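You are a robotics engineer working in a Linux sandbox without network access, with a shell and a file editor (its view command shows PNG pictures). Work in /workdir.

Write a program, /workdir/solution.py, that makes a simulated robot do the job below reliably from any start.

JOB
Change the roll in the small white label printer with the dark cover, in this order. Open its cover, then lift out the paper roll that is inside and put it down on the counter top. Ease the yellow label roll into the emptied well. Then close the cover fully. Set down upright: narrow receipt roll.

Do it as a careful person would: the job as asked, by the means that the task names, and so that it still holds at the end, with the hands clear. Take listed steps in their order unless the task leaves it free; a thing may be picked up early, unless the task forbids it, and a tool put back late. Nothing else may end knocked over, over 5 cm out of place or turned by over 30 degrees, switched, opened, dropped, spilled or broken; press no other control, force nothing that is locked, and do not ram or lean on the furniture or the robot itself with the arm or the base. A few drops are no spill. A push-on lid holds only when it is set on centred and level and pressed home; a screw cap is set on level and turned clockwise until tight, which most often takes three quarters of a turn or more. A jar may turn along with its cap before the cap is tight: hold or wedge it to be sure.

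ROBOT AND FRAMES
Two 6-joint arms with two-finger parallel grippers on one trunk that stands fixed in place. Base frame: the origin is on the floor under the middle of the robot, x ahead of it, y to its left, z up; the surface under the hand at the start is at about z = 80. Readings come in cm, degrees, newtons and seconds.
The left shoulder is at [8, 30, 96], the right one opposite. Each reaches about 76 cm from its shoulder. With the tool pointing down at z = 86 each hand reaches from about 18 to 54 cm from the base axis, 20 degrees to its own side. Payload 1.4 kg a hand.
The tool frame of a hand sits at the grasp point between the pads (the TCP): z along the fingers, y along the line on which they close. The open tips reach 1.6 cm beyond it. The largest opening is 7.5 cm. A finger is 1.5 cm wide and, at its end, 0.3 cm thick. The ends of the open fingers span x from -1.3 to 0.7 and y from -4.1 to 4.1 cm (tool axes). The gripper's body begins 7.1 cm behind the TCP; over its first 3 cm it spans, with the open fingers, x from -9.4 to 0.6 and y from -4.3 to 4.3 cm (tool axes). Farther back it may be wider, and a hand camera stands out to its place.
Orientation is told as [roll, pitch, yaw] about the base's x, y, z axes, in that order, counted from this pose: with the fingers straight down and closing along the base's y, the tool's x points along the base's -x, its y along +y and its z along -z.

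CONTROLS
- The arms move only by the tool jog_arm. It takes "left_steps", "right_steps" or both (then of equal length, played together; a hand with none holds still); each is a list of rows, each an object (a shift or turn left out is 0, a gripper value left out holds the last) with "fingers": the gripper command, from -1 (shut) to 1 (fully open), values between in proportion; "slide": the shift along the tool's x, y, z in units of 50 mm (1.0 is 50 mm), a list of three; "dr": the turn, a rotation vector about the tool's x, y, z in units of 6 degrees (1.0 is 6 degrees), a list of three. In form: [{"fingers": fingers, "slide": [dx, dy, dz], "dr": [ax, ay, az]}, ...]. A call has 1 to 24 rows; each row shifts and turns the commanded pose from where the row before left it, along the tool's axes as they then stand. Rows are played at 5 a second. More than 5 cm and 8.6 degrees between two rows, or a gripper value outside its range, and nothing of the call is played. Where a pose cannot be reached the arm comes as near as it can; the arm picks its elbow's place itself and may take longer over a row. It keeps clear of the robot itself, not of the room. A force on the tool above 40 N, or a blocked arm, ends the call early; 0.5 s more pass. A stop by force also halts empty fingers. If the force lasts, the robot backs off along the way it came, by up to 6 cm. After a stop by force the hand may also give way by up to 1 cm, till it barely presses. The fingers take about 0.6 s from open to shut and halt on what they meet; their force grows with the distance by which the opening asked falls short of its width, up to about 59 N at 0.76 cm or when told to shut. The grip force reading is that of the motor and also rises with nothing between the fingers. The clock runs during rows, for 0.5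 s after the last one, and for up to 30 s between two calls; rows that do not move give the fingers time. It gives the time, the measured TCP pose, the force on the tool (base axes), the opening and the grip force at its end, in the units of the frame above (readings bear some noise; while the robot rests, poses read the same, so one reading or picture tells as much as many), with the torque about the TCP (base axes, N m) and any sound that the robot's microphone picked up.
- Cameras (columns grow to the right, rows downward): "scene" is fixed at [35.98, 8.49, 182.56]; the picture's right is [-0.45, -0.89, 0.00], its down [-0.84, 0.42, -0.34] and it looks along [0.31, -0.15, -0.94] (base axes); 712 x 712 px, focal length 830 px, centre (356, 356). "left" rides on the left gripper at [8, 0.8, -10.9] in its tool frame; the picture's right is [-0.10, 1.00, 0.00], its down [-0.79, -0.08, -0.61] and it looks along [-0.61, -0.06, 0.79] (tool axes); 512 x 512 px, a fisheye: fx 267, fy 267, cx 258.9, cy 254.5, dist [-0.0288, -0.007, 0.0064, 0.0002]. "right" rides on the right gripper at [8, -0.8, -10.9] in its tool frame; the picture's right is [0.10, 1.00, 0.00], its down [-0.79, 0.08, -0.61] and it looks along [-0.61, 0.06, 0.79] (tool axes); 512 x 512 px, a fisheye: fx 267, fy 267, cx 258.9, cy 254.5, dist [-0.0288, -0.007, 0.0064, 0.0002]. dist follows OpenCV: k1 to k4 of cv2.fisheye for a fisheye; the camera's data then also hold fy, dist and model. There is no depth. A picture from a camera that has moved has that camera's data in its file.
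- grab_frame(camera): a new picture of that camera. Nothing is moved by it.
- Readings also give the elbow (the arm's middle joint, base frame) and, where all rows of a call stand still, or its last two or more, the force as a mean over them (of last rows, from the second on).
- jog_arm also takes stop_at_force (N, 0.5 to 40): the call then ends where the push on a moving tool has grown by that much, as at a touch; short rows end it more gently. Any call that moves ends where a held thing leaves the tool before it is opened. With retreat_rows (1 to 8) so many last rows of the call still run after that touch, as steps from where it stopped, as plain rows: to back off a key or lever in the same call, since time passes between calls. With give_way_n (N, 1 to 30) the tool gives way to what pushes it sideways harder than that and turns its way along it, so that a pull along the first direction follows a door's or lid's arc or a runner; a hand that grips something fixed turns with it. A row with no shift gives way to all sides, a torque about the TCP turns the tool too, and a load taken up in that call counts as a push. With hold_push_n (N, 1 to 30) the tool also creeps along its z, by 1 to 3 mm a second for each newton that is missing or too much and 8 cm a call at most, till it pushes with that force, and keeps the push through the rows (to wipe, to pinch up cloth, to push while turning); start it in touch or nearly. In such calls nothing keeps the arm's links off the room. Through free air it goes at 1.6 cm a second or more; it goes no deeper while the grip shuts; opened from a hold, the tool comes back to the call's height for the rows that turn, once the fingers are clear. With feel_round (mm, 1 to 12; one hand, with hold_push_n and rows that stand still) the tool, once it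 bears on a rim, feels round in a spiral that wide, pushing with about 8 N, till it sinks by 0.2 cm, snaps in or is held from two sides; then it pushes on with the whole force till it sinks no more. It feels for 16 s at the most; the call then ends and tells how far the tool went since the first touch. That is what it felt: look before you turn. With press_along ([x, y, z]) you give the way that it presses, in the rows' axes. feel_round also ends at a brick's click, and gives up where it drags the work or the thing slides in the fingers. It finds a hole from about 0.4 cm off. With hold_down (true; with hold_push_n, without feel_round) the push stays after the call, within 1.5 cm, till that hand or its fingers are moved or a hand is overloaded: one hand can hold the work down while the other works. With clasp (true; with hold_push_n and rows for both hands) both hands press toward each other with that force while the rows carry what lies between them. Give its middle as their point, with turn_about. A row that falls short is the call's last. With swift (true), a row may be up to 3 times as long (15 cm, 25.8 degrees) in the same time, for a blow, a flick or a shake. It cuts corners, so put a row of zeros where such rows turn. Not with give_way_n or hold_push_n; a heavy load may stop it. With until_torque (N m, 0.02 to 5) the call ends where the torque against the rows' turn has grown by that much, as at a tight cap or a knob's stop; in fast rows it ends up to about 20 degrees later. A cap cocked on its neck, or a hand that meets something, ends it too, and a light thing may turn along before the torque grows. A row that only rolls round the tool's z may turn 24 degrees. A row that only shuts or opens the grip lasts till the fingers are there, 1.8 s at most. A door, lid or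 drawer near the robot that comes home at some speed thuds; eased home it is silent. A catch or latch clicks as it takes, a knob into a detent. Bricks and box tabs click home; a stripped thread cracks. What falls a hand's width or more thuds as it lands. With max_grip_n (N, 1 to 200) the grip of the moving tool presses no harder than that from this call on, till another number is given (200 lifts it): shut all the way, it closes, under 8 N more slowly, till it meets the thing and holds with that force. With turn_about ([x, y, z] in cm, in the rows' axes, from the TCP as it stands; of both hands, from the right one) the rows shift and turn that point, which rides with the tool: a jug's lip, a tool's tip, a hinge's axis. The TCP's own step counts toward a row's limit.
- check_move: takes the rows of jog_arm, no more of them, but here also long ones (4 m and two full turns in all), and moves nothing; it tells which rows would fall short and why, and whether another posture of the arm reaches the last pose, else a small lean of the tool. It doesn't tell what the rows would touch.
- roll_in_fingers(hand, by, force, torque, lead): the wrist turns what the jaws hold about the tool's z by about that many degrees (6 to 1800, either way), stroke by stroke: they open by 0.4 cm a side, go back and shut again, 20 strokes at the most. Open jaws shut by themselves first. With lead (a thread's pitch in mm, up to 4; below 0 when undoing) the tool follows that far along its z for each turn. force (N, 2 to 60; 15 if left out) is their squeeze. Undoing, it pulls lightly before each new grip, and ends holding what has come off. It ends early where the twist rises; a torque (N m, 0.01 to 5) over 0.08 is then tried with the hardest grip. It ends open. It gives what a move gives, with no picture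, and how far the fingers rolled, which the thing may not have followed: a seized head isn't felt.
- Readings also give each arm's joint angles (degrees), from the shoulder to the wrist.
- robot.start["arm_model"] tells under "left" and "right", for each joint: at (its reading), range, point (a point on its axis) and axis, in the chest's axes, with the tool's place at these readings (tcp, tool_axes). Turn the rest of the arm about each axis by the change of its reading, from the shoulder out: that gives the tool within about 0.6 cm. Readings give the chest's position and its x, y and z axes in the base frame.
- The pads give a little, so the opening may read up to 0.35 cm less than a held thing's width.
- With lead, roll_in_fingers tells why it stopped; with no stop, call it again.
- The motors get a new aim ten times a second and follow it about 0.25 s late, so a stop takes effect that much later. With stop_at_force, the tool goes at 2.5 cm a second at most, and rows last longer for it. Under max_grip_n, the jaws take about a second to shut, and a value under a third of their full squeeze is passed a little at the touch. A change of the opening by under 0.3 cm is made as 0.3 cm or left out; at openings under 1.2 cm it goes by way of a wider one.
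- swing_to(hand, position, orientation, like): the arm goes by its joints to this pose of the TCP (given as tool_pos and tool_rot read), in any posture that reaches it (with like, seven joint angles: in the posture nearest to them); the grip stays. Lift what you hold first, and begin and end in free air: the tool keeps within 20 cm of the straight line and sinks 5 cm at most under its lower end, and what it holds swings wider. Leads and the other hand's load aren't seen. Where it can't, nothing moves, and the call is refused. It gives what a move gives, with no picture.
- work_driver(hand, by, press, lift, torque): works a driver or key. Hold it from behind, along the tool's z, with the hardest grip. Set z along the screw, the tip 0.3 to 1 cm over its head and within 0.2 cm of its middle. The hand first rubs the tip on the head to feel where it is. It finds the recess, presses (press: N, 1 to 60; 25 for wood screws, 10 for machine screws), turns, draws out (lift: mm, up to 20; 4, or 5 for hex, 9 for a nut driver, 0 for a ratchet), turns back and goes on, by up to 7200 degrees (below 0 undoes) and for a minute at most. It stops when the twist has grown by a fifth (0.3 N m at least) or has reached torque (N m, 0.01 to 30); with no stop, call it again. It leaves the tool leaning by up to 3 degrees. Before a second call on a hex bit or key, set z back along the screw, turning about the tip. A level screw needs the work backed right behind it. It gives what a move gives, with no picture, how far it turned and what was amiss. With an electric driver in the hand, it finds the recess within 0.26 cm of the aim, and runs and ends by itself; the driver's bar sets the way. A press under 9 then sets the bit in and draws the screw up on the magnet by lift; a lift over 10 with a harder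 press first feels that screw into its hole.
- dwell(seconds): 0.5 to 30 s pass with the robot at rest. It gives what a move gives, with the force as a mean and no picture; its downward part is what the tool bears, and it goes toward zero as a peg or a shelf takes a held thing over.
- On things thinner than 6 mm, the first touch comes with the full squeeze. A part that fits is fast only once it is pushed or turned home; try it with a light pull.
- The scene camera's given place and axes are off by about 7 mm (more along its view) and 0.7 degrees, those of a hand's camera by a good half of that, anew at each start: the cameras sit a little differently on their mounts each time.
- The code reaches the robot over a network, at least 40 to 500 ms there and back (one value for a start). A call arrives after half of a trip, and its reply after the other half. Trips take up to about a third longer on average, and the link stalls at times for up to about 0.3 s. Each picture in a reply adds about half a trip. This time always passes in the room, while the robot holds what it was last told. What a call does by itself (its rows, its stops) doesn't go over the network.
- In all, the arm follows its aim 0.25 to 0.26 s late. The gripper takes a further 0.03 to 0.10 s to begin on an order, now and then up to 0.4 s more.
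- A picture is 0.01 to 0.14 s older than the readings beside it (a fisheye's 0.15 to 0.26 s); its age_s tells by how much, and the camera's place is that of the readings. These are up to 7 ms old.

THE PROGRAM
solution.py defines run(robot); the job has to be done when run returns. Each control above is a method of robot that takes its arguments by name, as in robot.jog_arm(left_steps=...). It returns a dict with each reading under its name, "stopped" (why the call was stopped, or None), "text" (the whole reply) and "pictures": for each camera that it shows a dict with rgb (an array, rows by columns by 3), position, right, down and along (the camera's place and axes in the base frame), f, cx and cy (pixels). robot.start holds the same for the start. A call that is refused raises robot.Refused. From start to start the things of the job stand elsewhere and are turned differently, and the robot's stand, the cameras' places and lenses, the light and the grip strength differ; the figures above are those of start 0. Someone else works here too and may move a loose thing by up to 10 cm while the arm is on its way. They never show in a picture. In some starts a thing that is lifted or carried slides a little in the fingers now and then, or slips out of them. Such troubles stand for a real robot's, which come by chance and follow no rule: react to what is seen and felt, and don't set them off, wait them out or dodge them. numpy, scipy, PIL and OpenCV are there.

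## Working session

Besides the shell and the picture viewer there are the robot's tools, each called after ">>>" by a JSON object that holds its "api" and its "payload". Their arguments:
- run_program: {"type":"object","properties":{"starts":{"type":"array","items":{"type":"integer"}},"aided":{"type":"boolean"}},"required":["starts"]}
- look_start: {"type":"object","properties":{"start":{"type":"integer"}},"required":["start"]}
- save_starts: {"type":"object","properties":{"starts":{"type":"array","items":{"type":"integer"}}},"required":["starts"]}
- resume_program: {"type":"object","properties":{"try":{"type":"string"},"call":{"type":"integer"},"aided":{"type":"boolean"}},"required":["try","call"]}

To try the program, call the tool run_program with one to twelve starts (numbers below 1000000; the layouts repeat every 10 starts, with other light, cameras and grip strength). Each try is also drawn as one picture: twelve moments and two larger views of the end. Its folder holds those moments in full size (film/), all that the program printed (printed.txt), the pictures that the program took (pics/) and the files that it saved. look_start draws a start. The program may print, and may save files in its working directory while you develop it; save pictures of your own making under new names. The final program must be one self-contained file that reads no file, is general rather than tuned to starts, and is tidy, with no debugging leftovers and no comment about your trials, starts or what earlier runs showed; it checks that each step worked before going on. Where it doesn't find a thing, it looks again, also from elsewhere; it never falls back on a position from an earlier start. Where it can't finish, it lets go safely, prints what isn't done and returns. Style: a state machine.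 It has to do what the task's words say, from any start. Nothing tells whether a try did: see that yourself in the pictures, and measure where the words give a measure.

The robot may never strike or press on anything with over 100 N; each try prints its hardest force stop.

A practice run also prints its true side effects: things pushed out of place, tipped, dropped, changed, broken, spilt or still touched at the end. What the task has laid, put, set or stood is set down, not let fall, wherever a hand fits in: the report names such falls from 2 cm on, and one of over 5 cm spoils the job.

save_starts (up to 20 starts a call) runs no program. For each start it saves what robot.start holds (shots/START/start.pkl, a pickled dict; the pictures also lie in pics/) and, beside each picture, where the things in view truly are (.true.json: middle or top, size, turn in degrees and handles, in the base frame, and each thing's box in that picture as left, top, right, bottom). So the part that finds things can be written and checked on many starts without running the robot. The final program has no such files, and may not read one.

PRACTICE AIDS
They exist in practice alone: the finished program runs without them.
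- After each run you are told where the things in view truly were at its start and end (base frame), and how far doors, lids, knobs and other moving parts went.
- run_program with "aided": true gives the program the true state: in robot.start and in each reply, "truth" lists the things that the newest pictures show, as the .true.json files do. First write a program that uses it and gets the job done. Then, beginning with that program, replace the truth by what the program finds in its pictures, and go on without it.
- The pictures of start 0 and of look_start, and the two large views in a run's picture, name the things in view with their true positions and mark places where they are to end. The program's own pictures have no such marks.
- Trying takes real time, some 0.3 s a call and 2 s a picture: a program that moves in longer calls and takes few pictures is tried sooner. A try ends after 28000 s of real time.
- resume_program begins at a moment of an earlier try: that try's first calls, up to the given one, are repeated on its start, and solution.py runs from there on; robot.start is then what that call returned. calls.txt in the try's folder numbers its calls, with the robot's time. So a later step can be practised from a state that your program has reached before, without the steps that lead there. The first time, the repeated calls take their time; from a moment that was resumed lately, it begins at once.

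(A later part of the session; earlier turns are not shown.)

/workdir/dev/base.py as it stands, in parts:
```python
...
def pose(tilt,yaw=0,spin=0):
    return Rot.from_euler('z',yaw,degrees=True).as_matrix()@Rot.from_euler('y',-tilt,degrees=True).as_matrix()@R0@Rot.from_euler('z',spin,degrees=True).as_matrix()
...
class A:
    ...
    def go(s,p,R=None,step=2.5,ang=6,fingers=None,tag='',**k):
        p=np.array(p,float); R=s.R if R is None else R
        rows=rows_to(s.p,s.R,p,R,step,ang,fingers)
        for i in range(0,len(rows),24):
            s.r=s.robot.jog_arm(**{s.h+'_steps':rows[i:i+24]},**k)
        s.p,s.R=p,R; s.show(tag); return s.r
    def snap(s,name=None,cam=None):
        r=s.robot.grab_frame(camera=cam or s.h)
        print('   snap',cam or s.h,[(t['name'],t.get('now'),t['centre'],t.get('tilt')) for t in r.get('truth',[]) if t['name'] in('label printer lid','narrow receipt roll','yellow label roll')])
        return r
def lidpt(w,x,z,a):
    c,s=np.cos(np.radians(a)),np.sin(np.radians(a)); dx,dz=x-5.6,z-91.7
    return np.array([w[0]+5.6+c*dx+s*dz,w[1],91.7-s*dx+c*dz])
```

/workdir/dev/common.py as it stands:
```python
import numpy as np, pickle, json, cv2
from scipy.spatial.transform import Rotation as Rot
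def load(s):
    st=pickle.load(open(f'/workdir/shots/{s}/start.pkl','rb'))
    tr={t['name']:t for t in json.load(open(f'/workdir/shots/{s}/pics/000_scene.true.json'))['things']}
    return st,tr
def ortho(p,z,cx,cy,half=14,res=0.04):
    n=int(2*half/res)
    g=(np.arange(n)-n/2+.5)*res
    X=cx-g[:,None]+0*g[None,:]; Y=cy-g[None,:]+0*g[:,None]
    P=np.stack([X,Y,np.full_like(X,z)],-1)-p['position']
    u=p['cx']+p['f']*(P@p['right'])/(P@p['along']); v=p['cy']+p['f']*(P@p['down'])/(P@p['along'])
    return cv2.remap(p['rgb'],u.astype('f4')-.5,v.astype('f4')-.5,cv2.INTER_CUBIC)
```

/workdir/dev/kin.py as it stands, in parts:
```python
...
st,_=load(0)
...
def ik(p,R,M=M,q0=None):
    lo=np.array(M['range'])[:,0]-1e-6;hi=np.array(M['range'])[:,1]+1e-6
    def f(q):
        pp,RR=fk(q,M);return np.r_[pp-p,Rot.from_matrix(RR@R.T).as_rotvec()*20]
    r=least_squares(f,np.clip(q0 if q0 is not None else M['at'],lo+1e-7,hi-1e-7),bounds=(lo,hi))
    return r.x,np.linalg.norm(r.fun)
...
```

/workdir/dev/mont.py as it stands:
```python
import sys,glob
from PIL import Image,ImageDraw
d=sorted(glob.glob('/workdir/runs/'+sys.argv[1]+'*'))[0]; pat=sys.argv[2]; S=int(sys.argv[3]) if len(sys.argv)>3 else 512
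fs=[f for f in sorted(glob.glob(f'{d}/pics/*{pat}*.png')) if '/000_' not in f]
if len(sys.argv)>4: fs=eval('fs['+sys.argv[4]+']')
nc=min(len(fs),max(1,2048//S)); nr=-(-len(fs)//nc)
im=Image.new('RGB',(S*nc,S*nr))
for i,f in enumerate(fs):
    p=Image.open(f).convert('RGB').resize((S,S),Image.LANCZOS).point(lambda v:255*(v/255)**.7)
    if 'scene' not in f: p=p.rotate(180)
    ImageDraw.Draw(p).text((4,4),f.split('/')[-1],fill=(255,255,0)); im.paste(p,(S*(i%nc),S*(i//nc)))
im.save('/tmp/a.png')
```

```bash
cd /workdir/dev; cut -c1-230 ../runs/003_start0/printed.txt | grep -v snap; python3 mont.py 003 t 512
```

```text
 t 1.9 cmd [ 39.78  29.72 104.57] d [-0.13  0.   -3.58] drot [ 0.1 -0.1  0. ] F [7.7, -1.0, 3.5] w 7.49 0.1 stop None lid [-0.0] []
 t 5.1 cmd [ 63.    1.4 105. ] d [-8.58 10.81 -3.32] drot [13.13 14.93 27.84] F [-4.9, 1.4, -0.1] w 7.49 0.1 stop None lid [-0.0] []
 t 7.0 cmd [ 39.81 -30.31 100.47] d [-0.07  0.07 -0.57] drot [0.  0.5 0. ] F [-8.0, 0.3, -3.1] w 7.49 0.1 stop None lid [-0.0] []
 t 12.2 cmd [ 53.86 -15.6   96.04] d [-0.12 -0.1   0.24] drot [ 0.  -0.4  0.2] F [-0.5, -1.4, -1.1] w 5.0 0.2 stop None lid [-0.0] []
 t 15.7 cmd [ 59.46 -15.6   96.04] d [-0.32  0.03  0.44] drot [ 0.2 -0.5 -0.3] F [-7.4, -0.1, 2.2] w 5.0 0.1 stop None lid [-0.0] []
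0 t 18.3 cmd [ 59.26 -15.6   96.74] d [-0.2  -0.01 -0.77] drot [-0.1  0.8 -0.3] F [0.9, 0.3, -3.6] w 5.0 0.2 stop None lid [-0.0] []
3 t 19.4 cmd [ 59.38 -15.6   97.38] d [-0.17  0.04 -0.87] drot [-0.1  0.8 -0.3] F [-0.4, 0.6, -2.4] w 5.0 0.1 stop None lid [-0.0] []
6 t 20.6 cmd [ 59.53 -15.6   98.  ] d [-0.25  0.03 -1.16] drot [-0.3  1.3 -0.3] F [-0.1, 0.3, -3.1] w 5.0 0.1 stop None lid [-0.0] []
10 t 23.3 cmd [ 59.79 -15.6   98.83] d [-0.43  0.   -2.  ] drot [-0.6   2.6  -0.11] F [-0.6, 0.0, -5.0] w 5.0 0.1 stop None lid [-0.0] []
15 t 24.6 cmd [ 60.19 -15.6   99.83] d [-0.62  0.06 -2.97] drot [-1.1   4.4  -0.14] F [-1.4, 0.0, -4.4] w 5.0 0.6 stop None lid [0.0] []
22 t 26.1 cmd [ 60.9  -15.6  101.16] d [-1.06  0.07 -4.32] drot [-1.92  6.79  0.19] F [-4.9, -0.8, -5.1] w 5.0 1.8 stop None lid [0.0] []
30 t 27.7 cmd [ 61.89 -15.6  102.57] d [-1.62  0.13 -5.83] drot [-2.65  9.78  0.48] F [-7.2, 0.0, -5.3] w 5.04 1.9 stop None lid [0.0] []
40 t 30.7 cmd [ 63.4  -15.6  104.11] d [-1.88  0.14 -6.22] drot [-2.88 10.98  0.63] F [-12.2, -1.2, -4.7] w 5.04 2.8 stop None lid [0.0] []
50 t 32.5 cmd [ 65.15 -15.6  105.37] d [-1.57  0.13 -5.61] drot [-2.55  9.98  0.48] F [-10.2, -1.1, -3.7] w 5.04 2.7 stop None lid [0.1] []
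60 t 34.2 cmd [ 67.09 -15.6  106.31] d [-1.45  0.28 -5.29] drot [-2.37  9.28  0.71] F [-11.3, -0.9, -2.9] w 5.04 1.9 stop None lid [0.0] []
70 t 37.2 cmd [ 69.17 -15.6  106.89] d [-1.41  0.74 -4.77] drot [-2.23  8.57  1.64] F [-16.9, -1.1, -3.2] w 5.04 2.5 stop None lid [0.0] []
75 t 38.6 cmd [ 70.23 -15.6  107.04] d [-1.56  1.33 -5.02] drot [-2.02  8.95  2.75] F [-16.6, -1.8, -4.7] w 5.04 2.6 stop None lid [0.0] []
79 t 39.9 cmd [ 71.09 -15.6  107.1 ] d [-1.55  1.74 -5.08] drot [-1.78  8.75  3.58] F [-16.9, -2.1, -3.6] w 5.04 1.7 stop None lid [0.0] []
82 t 41.0 cmd [ 71.74 -15.6  107.1 ] d [-1.39  1.75 -4.73] drot [-1.65  8.25  3.39] F [-17.8, -0.6, -3.0] w 5.04 2.0 stop None lid [0.0] []
 t 44.1 cmd [ 61.74 -15.6  107.1 ] d [-1.32  0.42 -9.77] drot [-3.81 15.72  1.9 ] F [7.6, 3.1, -9.1] w 5.08 3.6 stop None lid [0.1] []
 t 49.5 cmd [ 59.  -15.6 106. ] d [ 0.12 -0.19  0.49] drot [ 0.76 -0.41  0.02] F [0.2, -0.3, 0.8] w 7.46 0.0 stop None lid [-0.0] []
```

View /tmp/a.png

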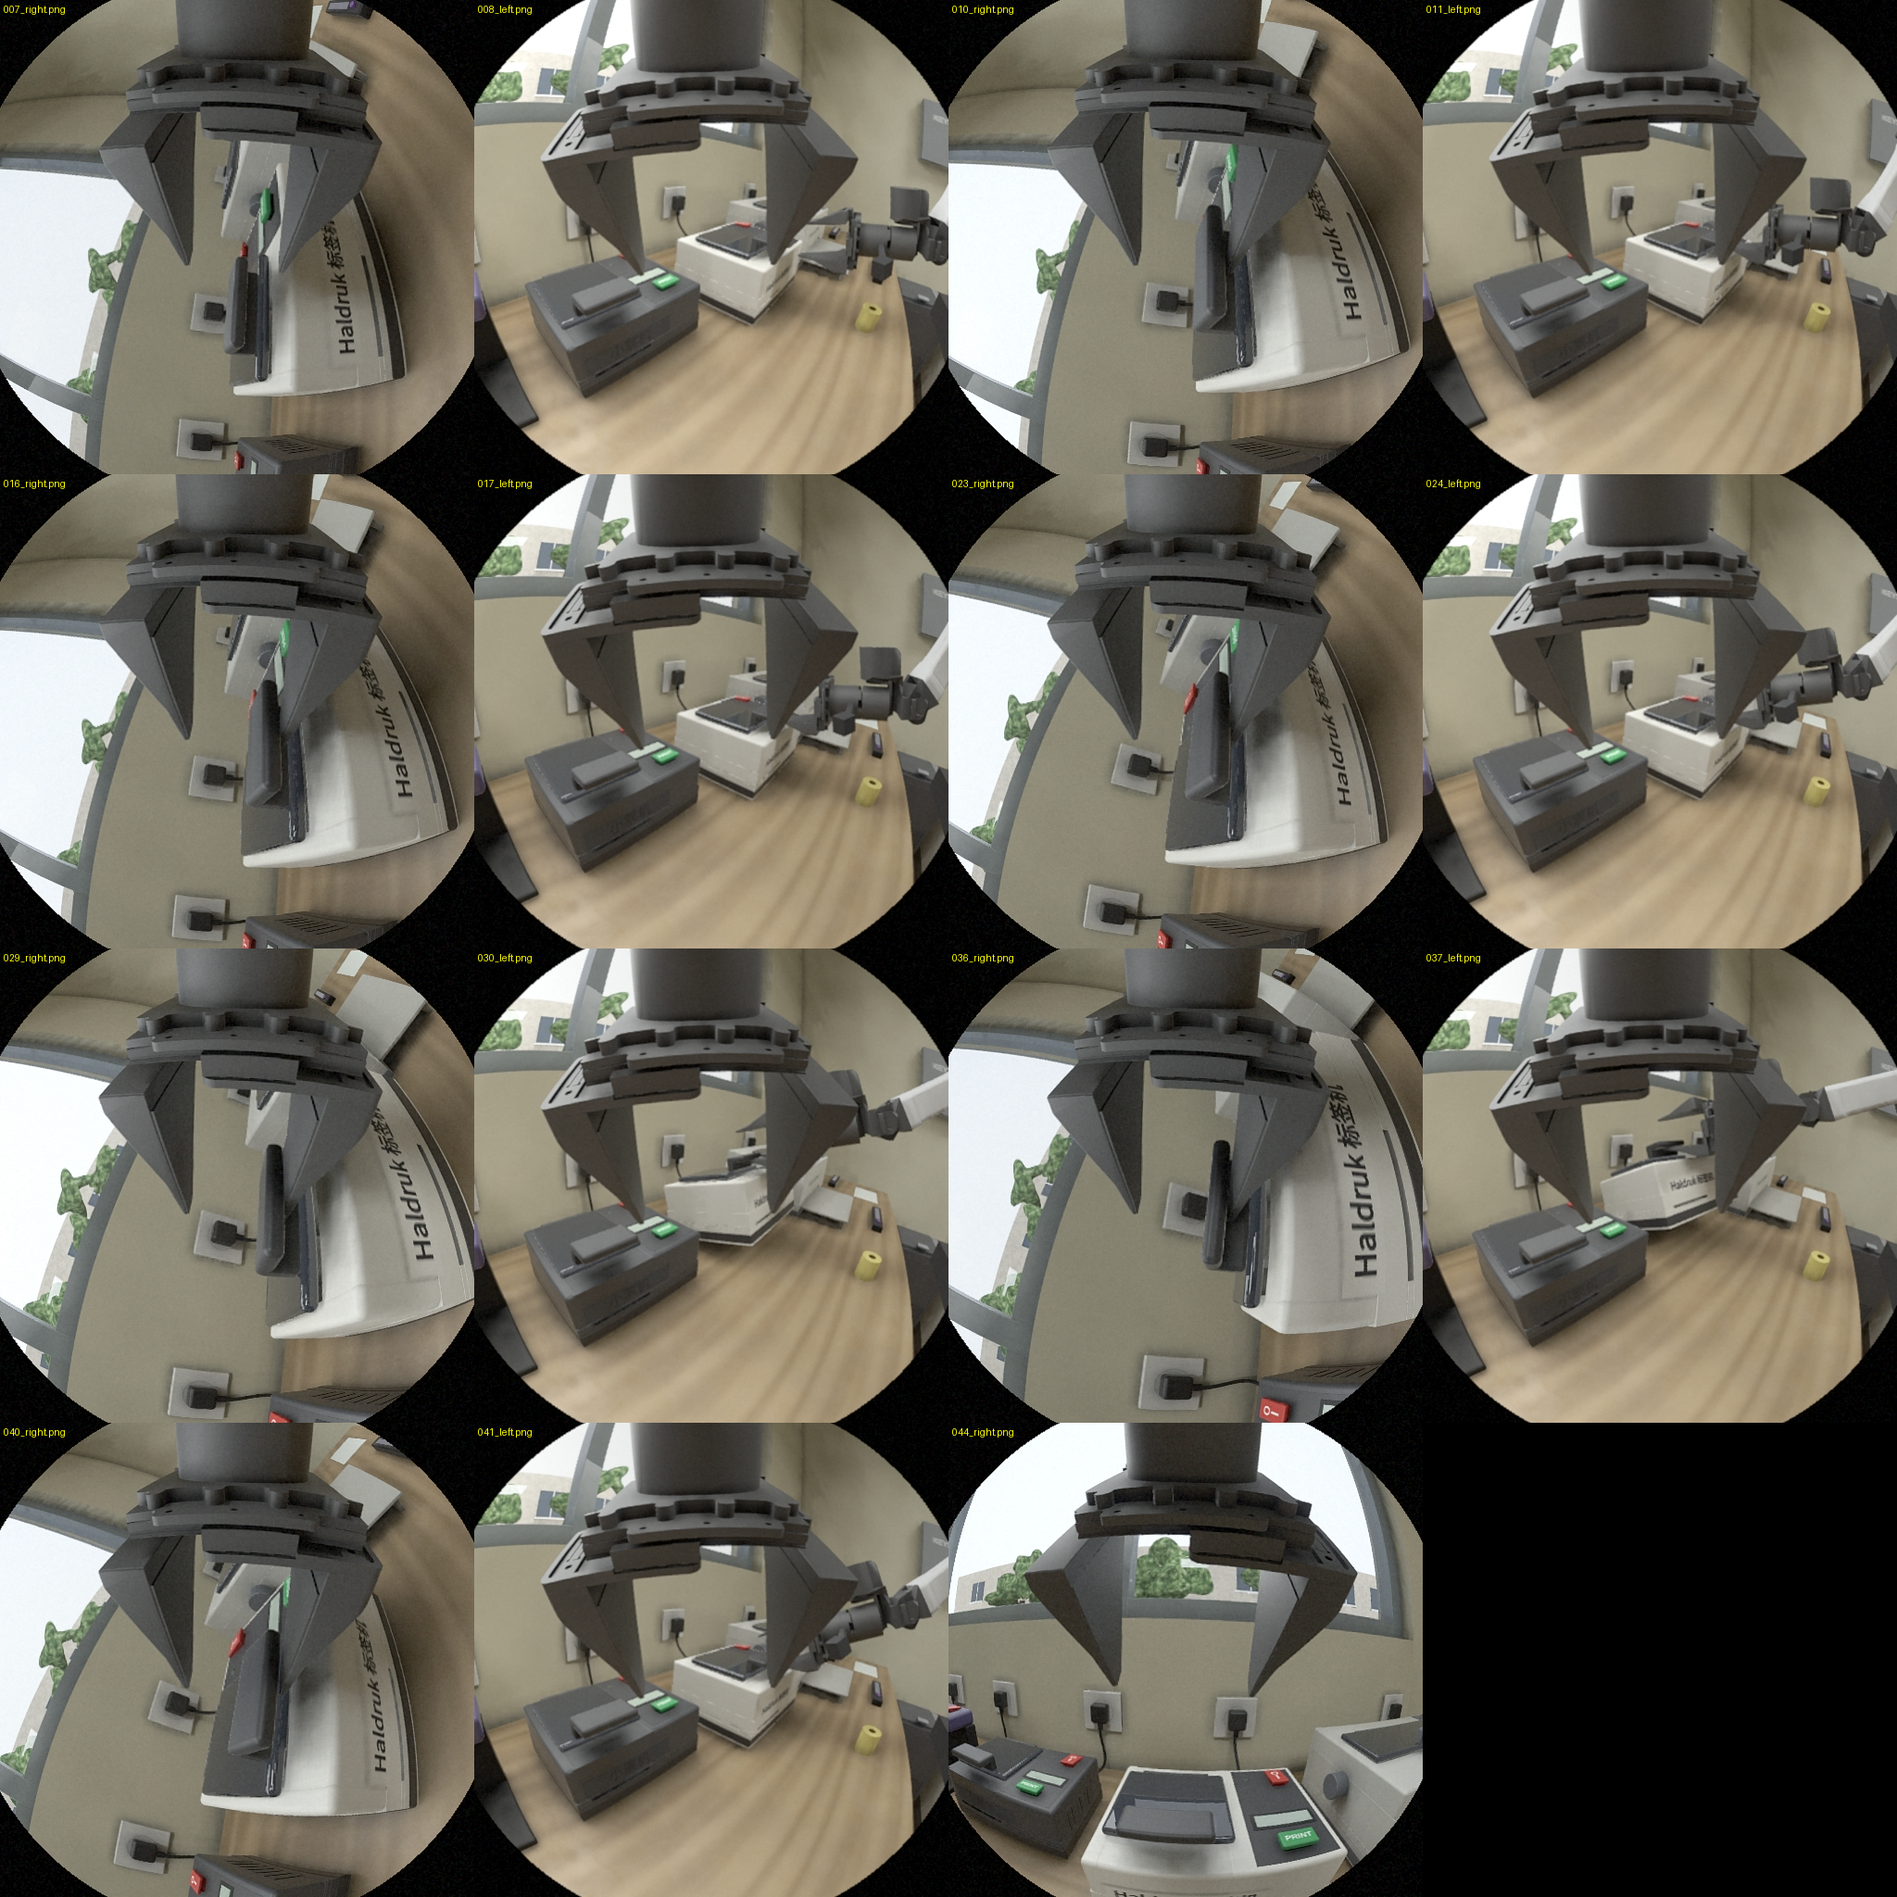

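```bash
cd /workdir/dev; python3 - <<'E'
from kin import *
np.set_printoptions(precision=1,suppress=True)
ML=st['arm_model']['left']
for p,t,y in [((63,1.4,105),52,-80),((60,4,104),52,-60),((58,2,103),55,-60),((58,4,103),60,-70),((39.8,29.7,104.5),0,0),((54,-10,92),45,-40)]:
    print(p,t,y,ik(np.array(p),pose(t,y),ML))
E
cat > e2.py <<'E'
def run(robot):
    a=A(robot); b=A(robot,'left')
    T={t['name']:t for t in robot.start['truth']}
    w=np.array(T['label printer']['centre'])+[0,4.4,0]
    b.go(b.p+[0,0,8]); b.go([48,20,104],pose(50,-20)); b.go([w[0]-9,w[1]+17,101],pose(60,-65))
    a.go(a.p+[0,0,10])
    R=pose(82,0,90)
    off=-(1.6*R[:,2])+[0,0,0.0]
    a.go(lidpt(w,-12,92.3,0)+off,R,fingers=-1); a.snap(); a.snap(cam='left')
    a.go(lidpt(w,-6.2,92.3,0)+off,R,step=1); a.snap(); a.snap(cam='left')
    p0=a.p.copy()
    for wd in (1.3,1.7,2.1,2.5,3.0,3.5,4.5):
        a.go(p0+[0,0,max(0,wd-1)/2],fingers=wd/3.75-1,tag='w%.1f'%wd)
        if wd in (1.7,3.0,4.5): a.snap(); a.snap(cam='left')
    a.go(p0+[0,0,2.],fingers=-1); a.snap(); a.snap(cam='left')
    for ang in (15,22,30,40,50,60,70,75,79,82):
        r=a.go(lidpt(w,-6.6,93.4,ang)+off,R,step=0.7,tag=str(ang))
        if ang in (30,60,82): a.snap(); a.snap(cam='left')
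        if [t['now'] for t in r['truth'] if t['name']=='label printer lid'][0]<2: return
    a.go(a.p+[-10,0,0]); a.snap(); a.snap(cam='left')
    a.go([w[0]-8,w[1],106],pose(50),fingers=1); a.snap(); a.snap(cam='scene')
E
cat base.py e2.py > ../solution.py
```

```text
(63, 1.4, 105) 52 -80 (array([ 18.5,  59.1,   0. ,  18.2,  55.9,  47. , -39.5]), np.float64(4.910984400803353))
(60, 4, 104) 52 -60 (array([ 19.2,  49.7,   0. ,  32.4,  51.9,  59.2, -27.2]), np.float64(0.7053555430629748))
(58, 2, 103) 55 -60 (array([ 21.6,  42.3,   0. ,  48.9,  40.4,  59.4, -24.4]), np.float64(0.05277222749691703))
(58, 4, 103) 60 -70 (array([ 16.9,  42.4,   0. ,  50.6,  40.7,  46.2, -33.6]), np.float64(0.05162701911325184))
(39.8, 29.7, 104.5) 0 0 (array([ 0.4, 21.4,  0. , 66. , 88. , 90. ,  0.4]), np.float64(2.004966616219574))
(54, -10, 92) 45 -40 (array([39.8, 53.9,  0. , 48.6, 32.4, 89.8, -0.2]), np.float64(0.03162446012707319))
```

>>> {"api": "run_program", "payload": {"starts": [0], "aided": true}}

```text
start 0: the program ran to its end; ended at 64 s after 48 calls; force stops 0; side effects: none; picture: runs/004_start0/film.png
truly, at the start (base frame, cm): label printer lid middle [65.6, -15.6, 92.2], turned to -0.0 degrees (shut 0.0, open 79.0); narrow receipt roll middle [67.0, -15.6, 88.2], turned 90.0 degrees; sales counter top top [59.5, 25.0, 80.0], turned -90.0 degrees; yellow label roll middle [38.4, -23.1, 82.2], turned -30.0 degrees; label printer well top [67.0, -15.6, 86.0], turned -90.0 degrees; bundle of void invoices middle [38.5, 37.0, 80.3], turned -90.0 degrees; label printer print key middle [60.8, -26.4, 91.7], slid to -0.0 (shut 0.0, open 0.4); label printer middle [67.0, -20.0, 85.5], turned -90.0 degrees; fresh ribbon cassette middle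 [35.5, -59.0, 81.4], turned -90.0 degrees; label printer power switch middle [72.5, -27.9, 91.5], turned to -7.0 degrees (shut -7.0, open 7.0); banknote counter start key middle [64.3, 52.6, 95.7], slid to -0.0 (shut 0.0, open 0.4); wad of banknotes middle [37.5, 63.0, 80.5], turned -90.0 degrees; uv note checker power switch middle [74.7, 28.0, 94.5], turned to -7.0 degrees (shut -7.0, open 7.0); uv note checker middle [71.8, 35.0, 87.0], turned -90.0 degrees; receipt printer lid middle [71.1, 11.9, 90.2], turned to -0.0 degrees (shut 0.0, open 79.0); dot matrix invoice printer lid middle [70.8, -52.8, 95.0], turned to -0.0 degrees (shut 0.0, open 79.0)
truly, at the end (base frame, cm): label printer lid middle [72.4, -15.4, 98.6], turned to 77.4 degrees (shut 0.0, open 79.0); narrow receipt roll middle [67.9, -15.1, 88.2], turned 87.0 degrees; sales counter top top [59.5, 25.0, 80.0], turned -90.0 degrees; yellow label roll middle [38.4, -23.1, 82.2], turned -30.0 degrees; label printer well top [67.9, -15.1, 86.0], turned -93.0 degrees; receipt printer print key middle [67.3, 2.1, 89.7], slid to -0.0 (shut 0.0, open 0.4); label printer print key middle [61.1, -25.6, 91.7], slid to -0.0 (shut 0.0, open 0.4); receipt printer lid middle [71.1, 11.9, 90.2], turned to -0.0 degrees (shut 0.0, open 79.0); receipt printer power switch middle [77.0, 0.6, 89.5], turned to -7.0 degrees (shut -7.0, open 7.0); label printer middle [67.6, -19.6, 85.5], turned -93.0 degrees; receipt printer middle [72.5, 8.0, 84.5], turned -90.0 degrees; label printer power switch middle [72.7, -27.8, 91.5], turned to -7.0 degrees (shut -7.0, open 7.0); uv note checker power switch middle [74.7, 28.0, 94.5], turned to -7.0 degrees (shut -7.0, open 7.0); receipt printer plug middle [92.6, 1.0, 93.0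], turned -90.0 degrees; receipt printer cord middle [88.0, 1.4, 82.8]; label printer cord middle [84.8, -26.4, 83.6]
truly, parts that move: label printer lid turns from 0 (shut) to 79 (open) degrees: -0 at the start, -0 to 77.6 on the way, 77.4 at the end; label printer print key slides from 0 (shut) to 4 (open) mm: -0 at the start, -0 to -0 on the way, -0 at the end; label printer power switch turns from -7 (shut) to 7 (open) degrees: -7 at the start, -7 to -7 on the way, -7 at the end; banknote counter start key slides from 0 (shut) to 4 (open) mm: -0 at the start, -0 to -0 on the way, -0 at the end; uv note checker power switch turns from -7 (shut) to 7 (open) degrees: -7 at the start, -7 to -7 on the way, -7 at the end; receipt printer lid turns from 0 (shut) to 79 (open) degrees: -0 at the start, -0 to -0 on the way, -0 at the end; dot matrix invoice printer lid turns from 0 (shut) to 79 (open) degrees: -0 at the start, -0 to -0 on the way, -0 at the end; receipt printer print key slides from 0 (shut) to 4 (open) mm: -0 at the start, -0 to -0 on the way, -0 at the end
  102.36] d [-0.87  0.51 -1.41] drot [-0.72  2.79  0.98] F [-10.5, -1.0, -0.9] w 0.0 43.7 stop None lid [37.0] []
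60 t 46.7 cmd [ 66.39 -15.6  103.34] d [-0.52  0.41 -0.7 ] drot [-0.41  1.5   0.69] F [-11.6, -1.3, -0.4] w 0.0 44.0 stop None lid [51.6] []
   snap right [('label printer lid', 52.2, [69.6, -15.2, 97.5], None), ('narrow receipt roll', None, [67.9, -15.1, 88.2], 0), ('yellow label roll', None, [38.4, -23.1, 82.2], 0)]
   snap left [('label printer lid', 52.2, [69.6, -15.2, 97.5], None), ('narrow receipt roll', None, [67.9, -15.1, 88.2], 0), ('yellow label roll', None, [38.4, -23.1, 82.2], 0)]
70 t 49.9 cmd [ 68.44 -15.6  103.97] d [-0.39  0.32 -0.36] drot [-0.3  1.1  0.4] F [-9.6, -1.2, 1.0] w 0.0 44.1 stop None lid [63.6] []
75 t 51.2 cmd [ 69.5  -15.6  104.15] d [-0.24  0.26 -0.22] drot [-0.2  0.8  0.2] F [-11.6, -1.9, -0.6] w 0.0 44.7 stop None lid [69.9] []
79 t 52.5 cmd [ 70.36 -15.6  104.22] d [-0.26  0.22 -0.14] drot [-0.2  0.7  0.1] F [-8.5, -1.1, -0.9] w 0.0 44.4 stop None lid [74.3] []
82 t 53.7 cmd [ 71.   -15.6  104.24] d [-0.23  0.19 -0.09] drot [-0.1  0.6 -0. ] F [-9.2, -1.2, -0.1] w 0.0 43.7 stop None lid [77.6] []
   snap right [('label printer lid', 77.6, [72.4, -15.4, 98.6], None), ('narrow receipt roll', None, [67.9, -15.1, 88.2], 0), ('yellow label roll', None, [38.4, -23.1, 82.2], 0)]
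   snap left [('label printer lid', 77.6, [72.4, -15.4, 98.6], None), ('narrow receipt roll', None, [67.9, -15.1, 88.2], 0), ('yellow label roll', None, [38.4, -23.1, 82.2], 0)]
 t 56.7 cmd [ 61.   -15.6  104.24] d [ 0.21 -0.05 -0.49] drot [-0.4  0.9  0.1] F [6.1, 0.6, -1.0] w 0.0 44.2 stop None lid [77.4] []
   snap right [('label printer lid', 77.4, [72.4, -15.4, 98.6], None), ('narrow receipt roll', None, [67.9, -15.1, 88.2], 0), ('yellow label roll', None, [38.4, -23.1, 82.2], 0)]
   snap left [('label printer lid', 77.4, [72.4, -15.4, 98.6], None), ('narrow receipt roll', None, [67.9, -15.1, 88.2], 0), ('yellow label roll', None, [38.4, -23.1, 82.2], 0)]
 t 62.2 cmd [ 59.  -15.6 106. ] d [ 0.   -0.08  0.35] drot [ 0.7  -0.41 -0.05] F [-8.0, -3.7, -5.6] w 7.49 0.0 stop None lid [77.4] []
   snap right [('label printer lid', 77.4, [72.4, -15.4, 98.6], None), ('narrow receipt roll', None, [67.9, -15.1, 88.2], 0), ('yellow label roll', None, [38.4, -23.1, 82.2], 0)]
   snap scene [('label printer lid', 77.4, [72.4, -15.4, 98.6], None), ('narrow receipt roll', None, [67.9, -15.1, 88.2], 0), ('yellow label roll', None, [38.4, -23.1, 82.2], 0)]
```

```bash
cd /workdir/dev; cut -c1-250 ../runs/004_start0/printed.txt; python3 mont.py 004 t 408
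```

```text
 t 1.6 cmd [39.78 29.72 96.57] d [ 0.03  0.   -0.37] drot [ 0.01  0.8  -0.  ] F [-5.6, -0.9, -3.5] w 7.49 0.1 stop None lid [-0.0] []
 t 4.3 cmd [ 48.  20. 104.] d [ 0.13  0.47 -0.24] drot [0.2  0.56 0.6 ] F [2.3, -0.9, 0.0] w 7.49 0.1 stop None lid [-0.0] []
 t 7.0 cmd [ 58.    1.4 101. ] d [0.2  0.4  0.23] drot [-0.21 -0.26  0.76] F [-9.1, 3.8, -2.4] w 7.49 0.1 stop None lid [-0.0] []
 t 8.8 cmd [ 39.81 -30.31  98.47] d [ 0.08  0.08 -0.77] drot [-0.   1.   0.1] F [-1.1, -0.3, -1.7] w 7.49 0.1 stop None lid [-0.0] []
 t 13.7 cmd [ 53.42 -15.6   92.52] d [-0.31 -0.32 -0.07] drot [-0.7  0.6  0.3] F [-1.7, -2.0, 2.0] w 0.0 45.5 stop None lid [-0.0] []
   snap right [('label printer lid', -0.0, [65.6, -15.6, 92.2], None), ('narrow receipt roll', None, [67.0, -15.6, 88.2], 0), ('yellow label roll', None, [38.4, -23.1, 82.2], 0)]
   snap left [('label printer lid', -0.0, [65.6, -15.6, 92.2], None), ('narrow receipt roll', None, [67.0, -15.6, 88.2], 0), ('yellow label roll', None, [38.4, -23.1, 82.2], 0)]
 t 17.1 cmd [ 59.22 -15.6   92.52] d [-0.21 -0.05  0.51] drot [-0.1 -0.7  0. ] F [-2.9, 0.3, 2.0] w 0.0 45.3 stop None lid [-0.0] []
   snap right [('label printer lid', -0.0, [65.6, -15.6, 92.2], None), ('narrow receipt roll', None, [67.0, -15.6, 88.2], 0), ('yellow label roll', None, [38.4, -23.1, 82.2], 0)]
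   snap left [('label printer lid', -0.0, [65.6, -15.6, 92.2], None), ('narrow receipt roll', None, [67.0, -15.6, 88.2], 0), ('yellow label roll', None, [38.4, -23.1, 82.2], 0)]
w1.3 t 19.5 cmd [ 59.22 -15.6   92.67] d [-0.22 -0.01  0.24] drot [-0.3 -0.4  0. ] F [-4.6, -0.4, 0.6] w 1.26 0.1 stop None lid [0.0] []
w1.7 t 21.1 cmd [ 59.22 -15.6   92.87] d [-0.2   0.01  0.25] drot [-0.3 -0.8  0. ] F [-2.6, -0.7, 0.8] w 1.68 0.0 stop None lid [3.0] []
   snap right [('label printer lid', 3.0, [65.6, -15.6, 92.6], None), ('narrow receipt roll', None, [67.0, -15.6, 88.2], 0), ('yellow label roll', None, [38.4, -23.1, 82.2], 0)]
   snap left [('label printer lid', 3.0, [65.6, -15.6, 92.6], None), ('narrow receipt roll', None, [67.0, -15.6, 88.2], 0), ('yellow label roll', None, [38.4, -23.1, 82.2], 0)]
w2.1 t 24.1 cmd [ 59.22 -15.6   93.07] d [-0.17 -0.02  0.26] drot [-0.  -1.1 -0.1] F [-1.8, 0.4, 0.1] w 2.03 0.0 stop None lid [3.4] []
w2.5 t 25.3 cmd [ 59.22 -15.6   93.27] d [-0.13  0.    0.31] drot [-0.  -1.3 -0.1] F [-1.4, 0.5, -2.7] w 2.52 0.1 stop None lid [5.4] []
w3.0 t 26.9 cmd [ 59.22 -15.6   93.52] d [-0.12  0.03  0.31] drot [-0.  -1.4 -0.1] F [-1.6, 0.6, -1.0] w 2.97 0.1 stop None lid [7.4] []
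   snap right [('label printer lid', 7.4, [65.7, -15.6, 93.1], None), ('narrow receipt roll', None, [67.0, -15.6, 88.2], 0), ('yellow label roll', None, [38.4, -23.1, 82.2], 0)]
   snap left [('label printer lid', 7.4, [65.7, -15.6, 93.1], None), ('narrow receipt roll', None, [67.0, -15.6, 88.2], 0), ('yellow label roll', None, [38.4, -23.1, 82.2], 0)]
w3.5 t 29.4 cmd [ 59.22 -15.6   93.77] d [-0.11 -0.07  0.28] drot [-0.  -1.4 -0.2] F [0.8, 0.1, -3.7] w 3.46 0.0 stop None lid [9.4] []
w4.5 t 31.0 cmd [ 59.22 -15.6   94.27] d [ 0.   -0.05  0.27] drot [ 0.1 -1.6 -0.3] F [-2.3, -0.4, -1.6] w 4.44 0.0 stop None lid [13.6] []
   snap right [('label printer lid', 13.6, [65.9, -15.6, 93.9], None), ('narrow receipt roll', None, [67.0, -15.6, 88.2], 0), ('yellow label roll', None, [38.4, -23.1, 82.2], 0)]
   snap left [('label printer lid', 13.6, [65.9, -15.6, 93.9], None), ('narrow receipt roll', None, [67.0, -15.6, 88.2], 0), ('yellow label roll', None, [38.4, -23.1, 82.2], 0)]
 t 34.0 cmd [ 59.22 -15.6   94.52] d [-0.07  0.03 -0.63] drot [-0.4  0.5 -0.1] F [0.5, -0.4, -1.7] w 0.0 43.9 stop None lid [13.6] []
   snap right [('label printer lid', 13.6, [65.9, -15.6, 93.8], None), ('narrow receipt roll', None, [67.0, -15.6, 88.2], 0), ('yellow label roll', None, [38.4, -23.1, 82.2], 0)]
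   snap left [('label printer lid', 13.6, [65.9, -15.6, 93.8], None), ('narrow receipt roll', None, [67.0, -15.6, 88.2], 0), ('yellow label roll', None, [38.4, -23.1, 82.2], 0)]
15 t 37.0 cmd [ 59.67 -15.6   96.72] d [-0.16  0.   -0.92] drot [-0.5  0.9 -0.1] F [2.9, 1.6, -4.2] w 0.0 44.3 stop None lid [13.6] []
22 t 38.6 cmd [ 60.34 -15.6   98.07] d [-0.29  0.06 -1.27] drot [-0.6   1.4  -0.11] F [-0.3, 0.8, -3.3] w 0.0 44.2 stop None lid [13.6] []
30 t 40.1 cmd [ 61.3  -15.6   99.49] d [-0.84  0.19 -2.64] drot [-1.22  3.99  0.56] F [-8.1, -1.3, -3.0] w 0.0 44.4 stop None lid [13.9] []
   snap right [('label printer lid', 13.9, [66.2, -15.4, 93.9], None), ('narrow receipt roll', None, [67.2, -15.4, 88.2], 0), ('yellow label roll', None, [38.4, -23.1, 82.2], 0)]
   snap left [('label printer lid', 14.0, [66.2, -15.4, 93.9], None), ('narrow receipt roll', None, [67.2, -15.4, 88.2], 0), ('yellow label roll', None, [38.4, -23.1, 82.2], 0)]
40 t 43.2 cmd [ 62.76 -15.6  101.07] d [-1.19  0.62 -3.29] drot [-1.46  5.38  1.33] F [-9.7, -1.0, -1.0] w 0.0 44.0 stop None lid [17.7] []
50 t 44.9 cmd [ 64.48 -15.6  102.36] d [-0.87  0.51 -1.41] drot [-0.72  2.79  0.98] F [-10.5, -1.0, -0.9] w 0.0 43.7 stop None lid [37.0] []
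60 t 46.7 cmd [ 66.39 -15.6  103.34] d [-0.52  0.41 -0.7 ] drot [-0.41  1.5   0.69] F [-11.6, -1.3, -0.4] w 0.0 44.0 stop None lid [51.6] []
   snap right [('label printer lid', 52.2, [69.6, -15.2, 97.5], None), ('narrow receipt roll', None, [67.9, -15.1, 88.2], 0), ('yellow label roll', None, [38.4, -23.1, 82.2], 0)]
   snap left [('label printer lid', 52.2, [69.6, -15.2, 97.5], None), ('narrow receipt roll', None, [67.9, -15.1, 88.2], 0), ('yellow label roll', None, [38.4, -23.1, 82.2], 0)]
70 t 49.9 cmd [ 68.44 -15.6  103.97] d [-0.39  0.32 -0.36] drot [-0.3  1.1  0.4] F [-9.6, -1.2, 1.0] w 0.0 44.1 stop None lid [63.6] []
75 t 51.2 cmd [ 69.5  -15.6  104.15] d [-0.24  0.26 -0.22] drot [-0.2  0.8  0.2] F [-11.6, -1.9, -0.6] w 0.0 44.7 stop None lid [69.9] []
79 t 52.5 cmd [ 70.36 -15.6  104.22] d [-0.26  0.22 -0.14] drot [-0.2  0.7  0.1] F [-8.5, -1.1, -0.9] w 0.0 44.4 stop None lid [74.3] []
82 t 53.7 cmd [ 71.   -15.6  104.24] d [-0.23  0.19 -0.09] drot [-0.1  0.6 -0. ] F [-9.2, -1.2, -0.1] w 0.0 43.7 stop None lid [77.6] []
   snap right [('label printer lid', 77.6, [72.4, -15.4, 98.6], None), ('narrow receipt roll', None, [67.9, -15.1, 88.2], 0), ('yellow label roll', None, [38.4, -23.1, 82.2], 0)]
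   snap left [('label printer lid', 77.6, [72.4, -15.4, 98.6], None), ('narrow receipt roll', None, [67.9, -15.1, 88.2], 0), ('yellow label roll', None, [38.4, -23.1, 82.2], 0)]
 t 56.7 cmd [ 61.   -15.6  104.24] d [ 0.21 -0.05 -0.49] drot [-0.4  0.9  0.1] F [6.1, 0.6, -1.0] w 0.0 44.2 stop None lid [77.4] []
   snap right [('label printer lid', 77.4, [72.4, -15.4, 98.6], None), ('narrow receipt roll', None, [67.9, -15.1, 88.2], 0), ('yellow label roll', None, [38.4, -23.1, 82.2], 0)]
   snap left [('label printer lid', 77.4, [72.4, -15.4, 98.6], None), ('narrow receipt roll', None, [67.9, -15.1, 88.2], 0), ('yellow label roll', None, [38.4, -23.1, 82.2], 0)]
 t 62.2 cmd [ 59.  -15.6 106. ] d [ 0.   -0.08  0.35] drot [ 0.7  -0.41 -0.05] F [-8.0, -3.7, -5.6] w 7.49 0.0 stop None lid [77.4] []
   snap right [('label printer lid', 77.4, [72.4, -15.4, 98.6], None), ('narrow receipt roll', None, [67.9, -15.1, 88.2], 0), ('yellow label roll', None, [38.4, -23.1, 82.2], 0)]
   snap scene [('label printer lid', 77.4, [72.4, -15.4, 98.6], None), ('narrow receipt roll', None, [67.9, -15.1, 88.2], 0), ('yellow label roll', None, [38.4, -23.1, 82.2], 0)]
```

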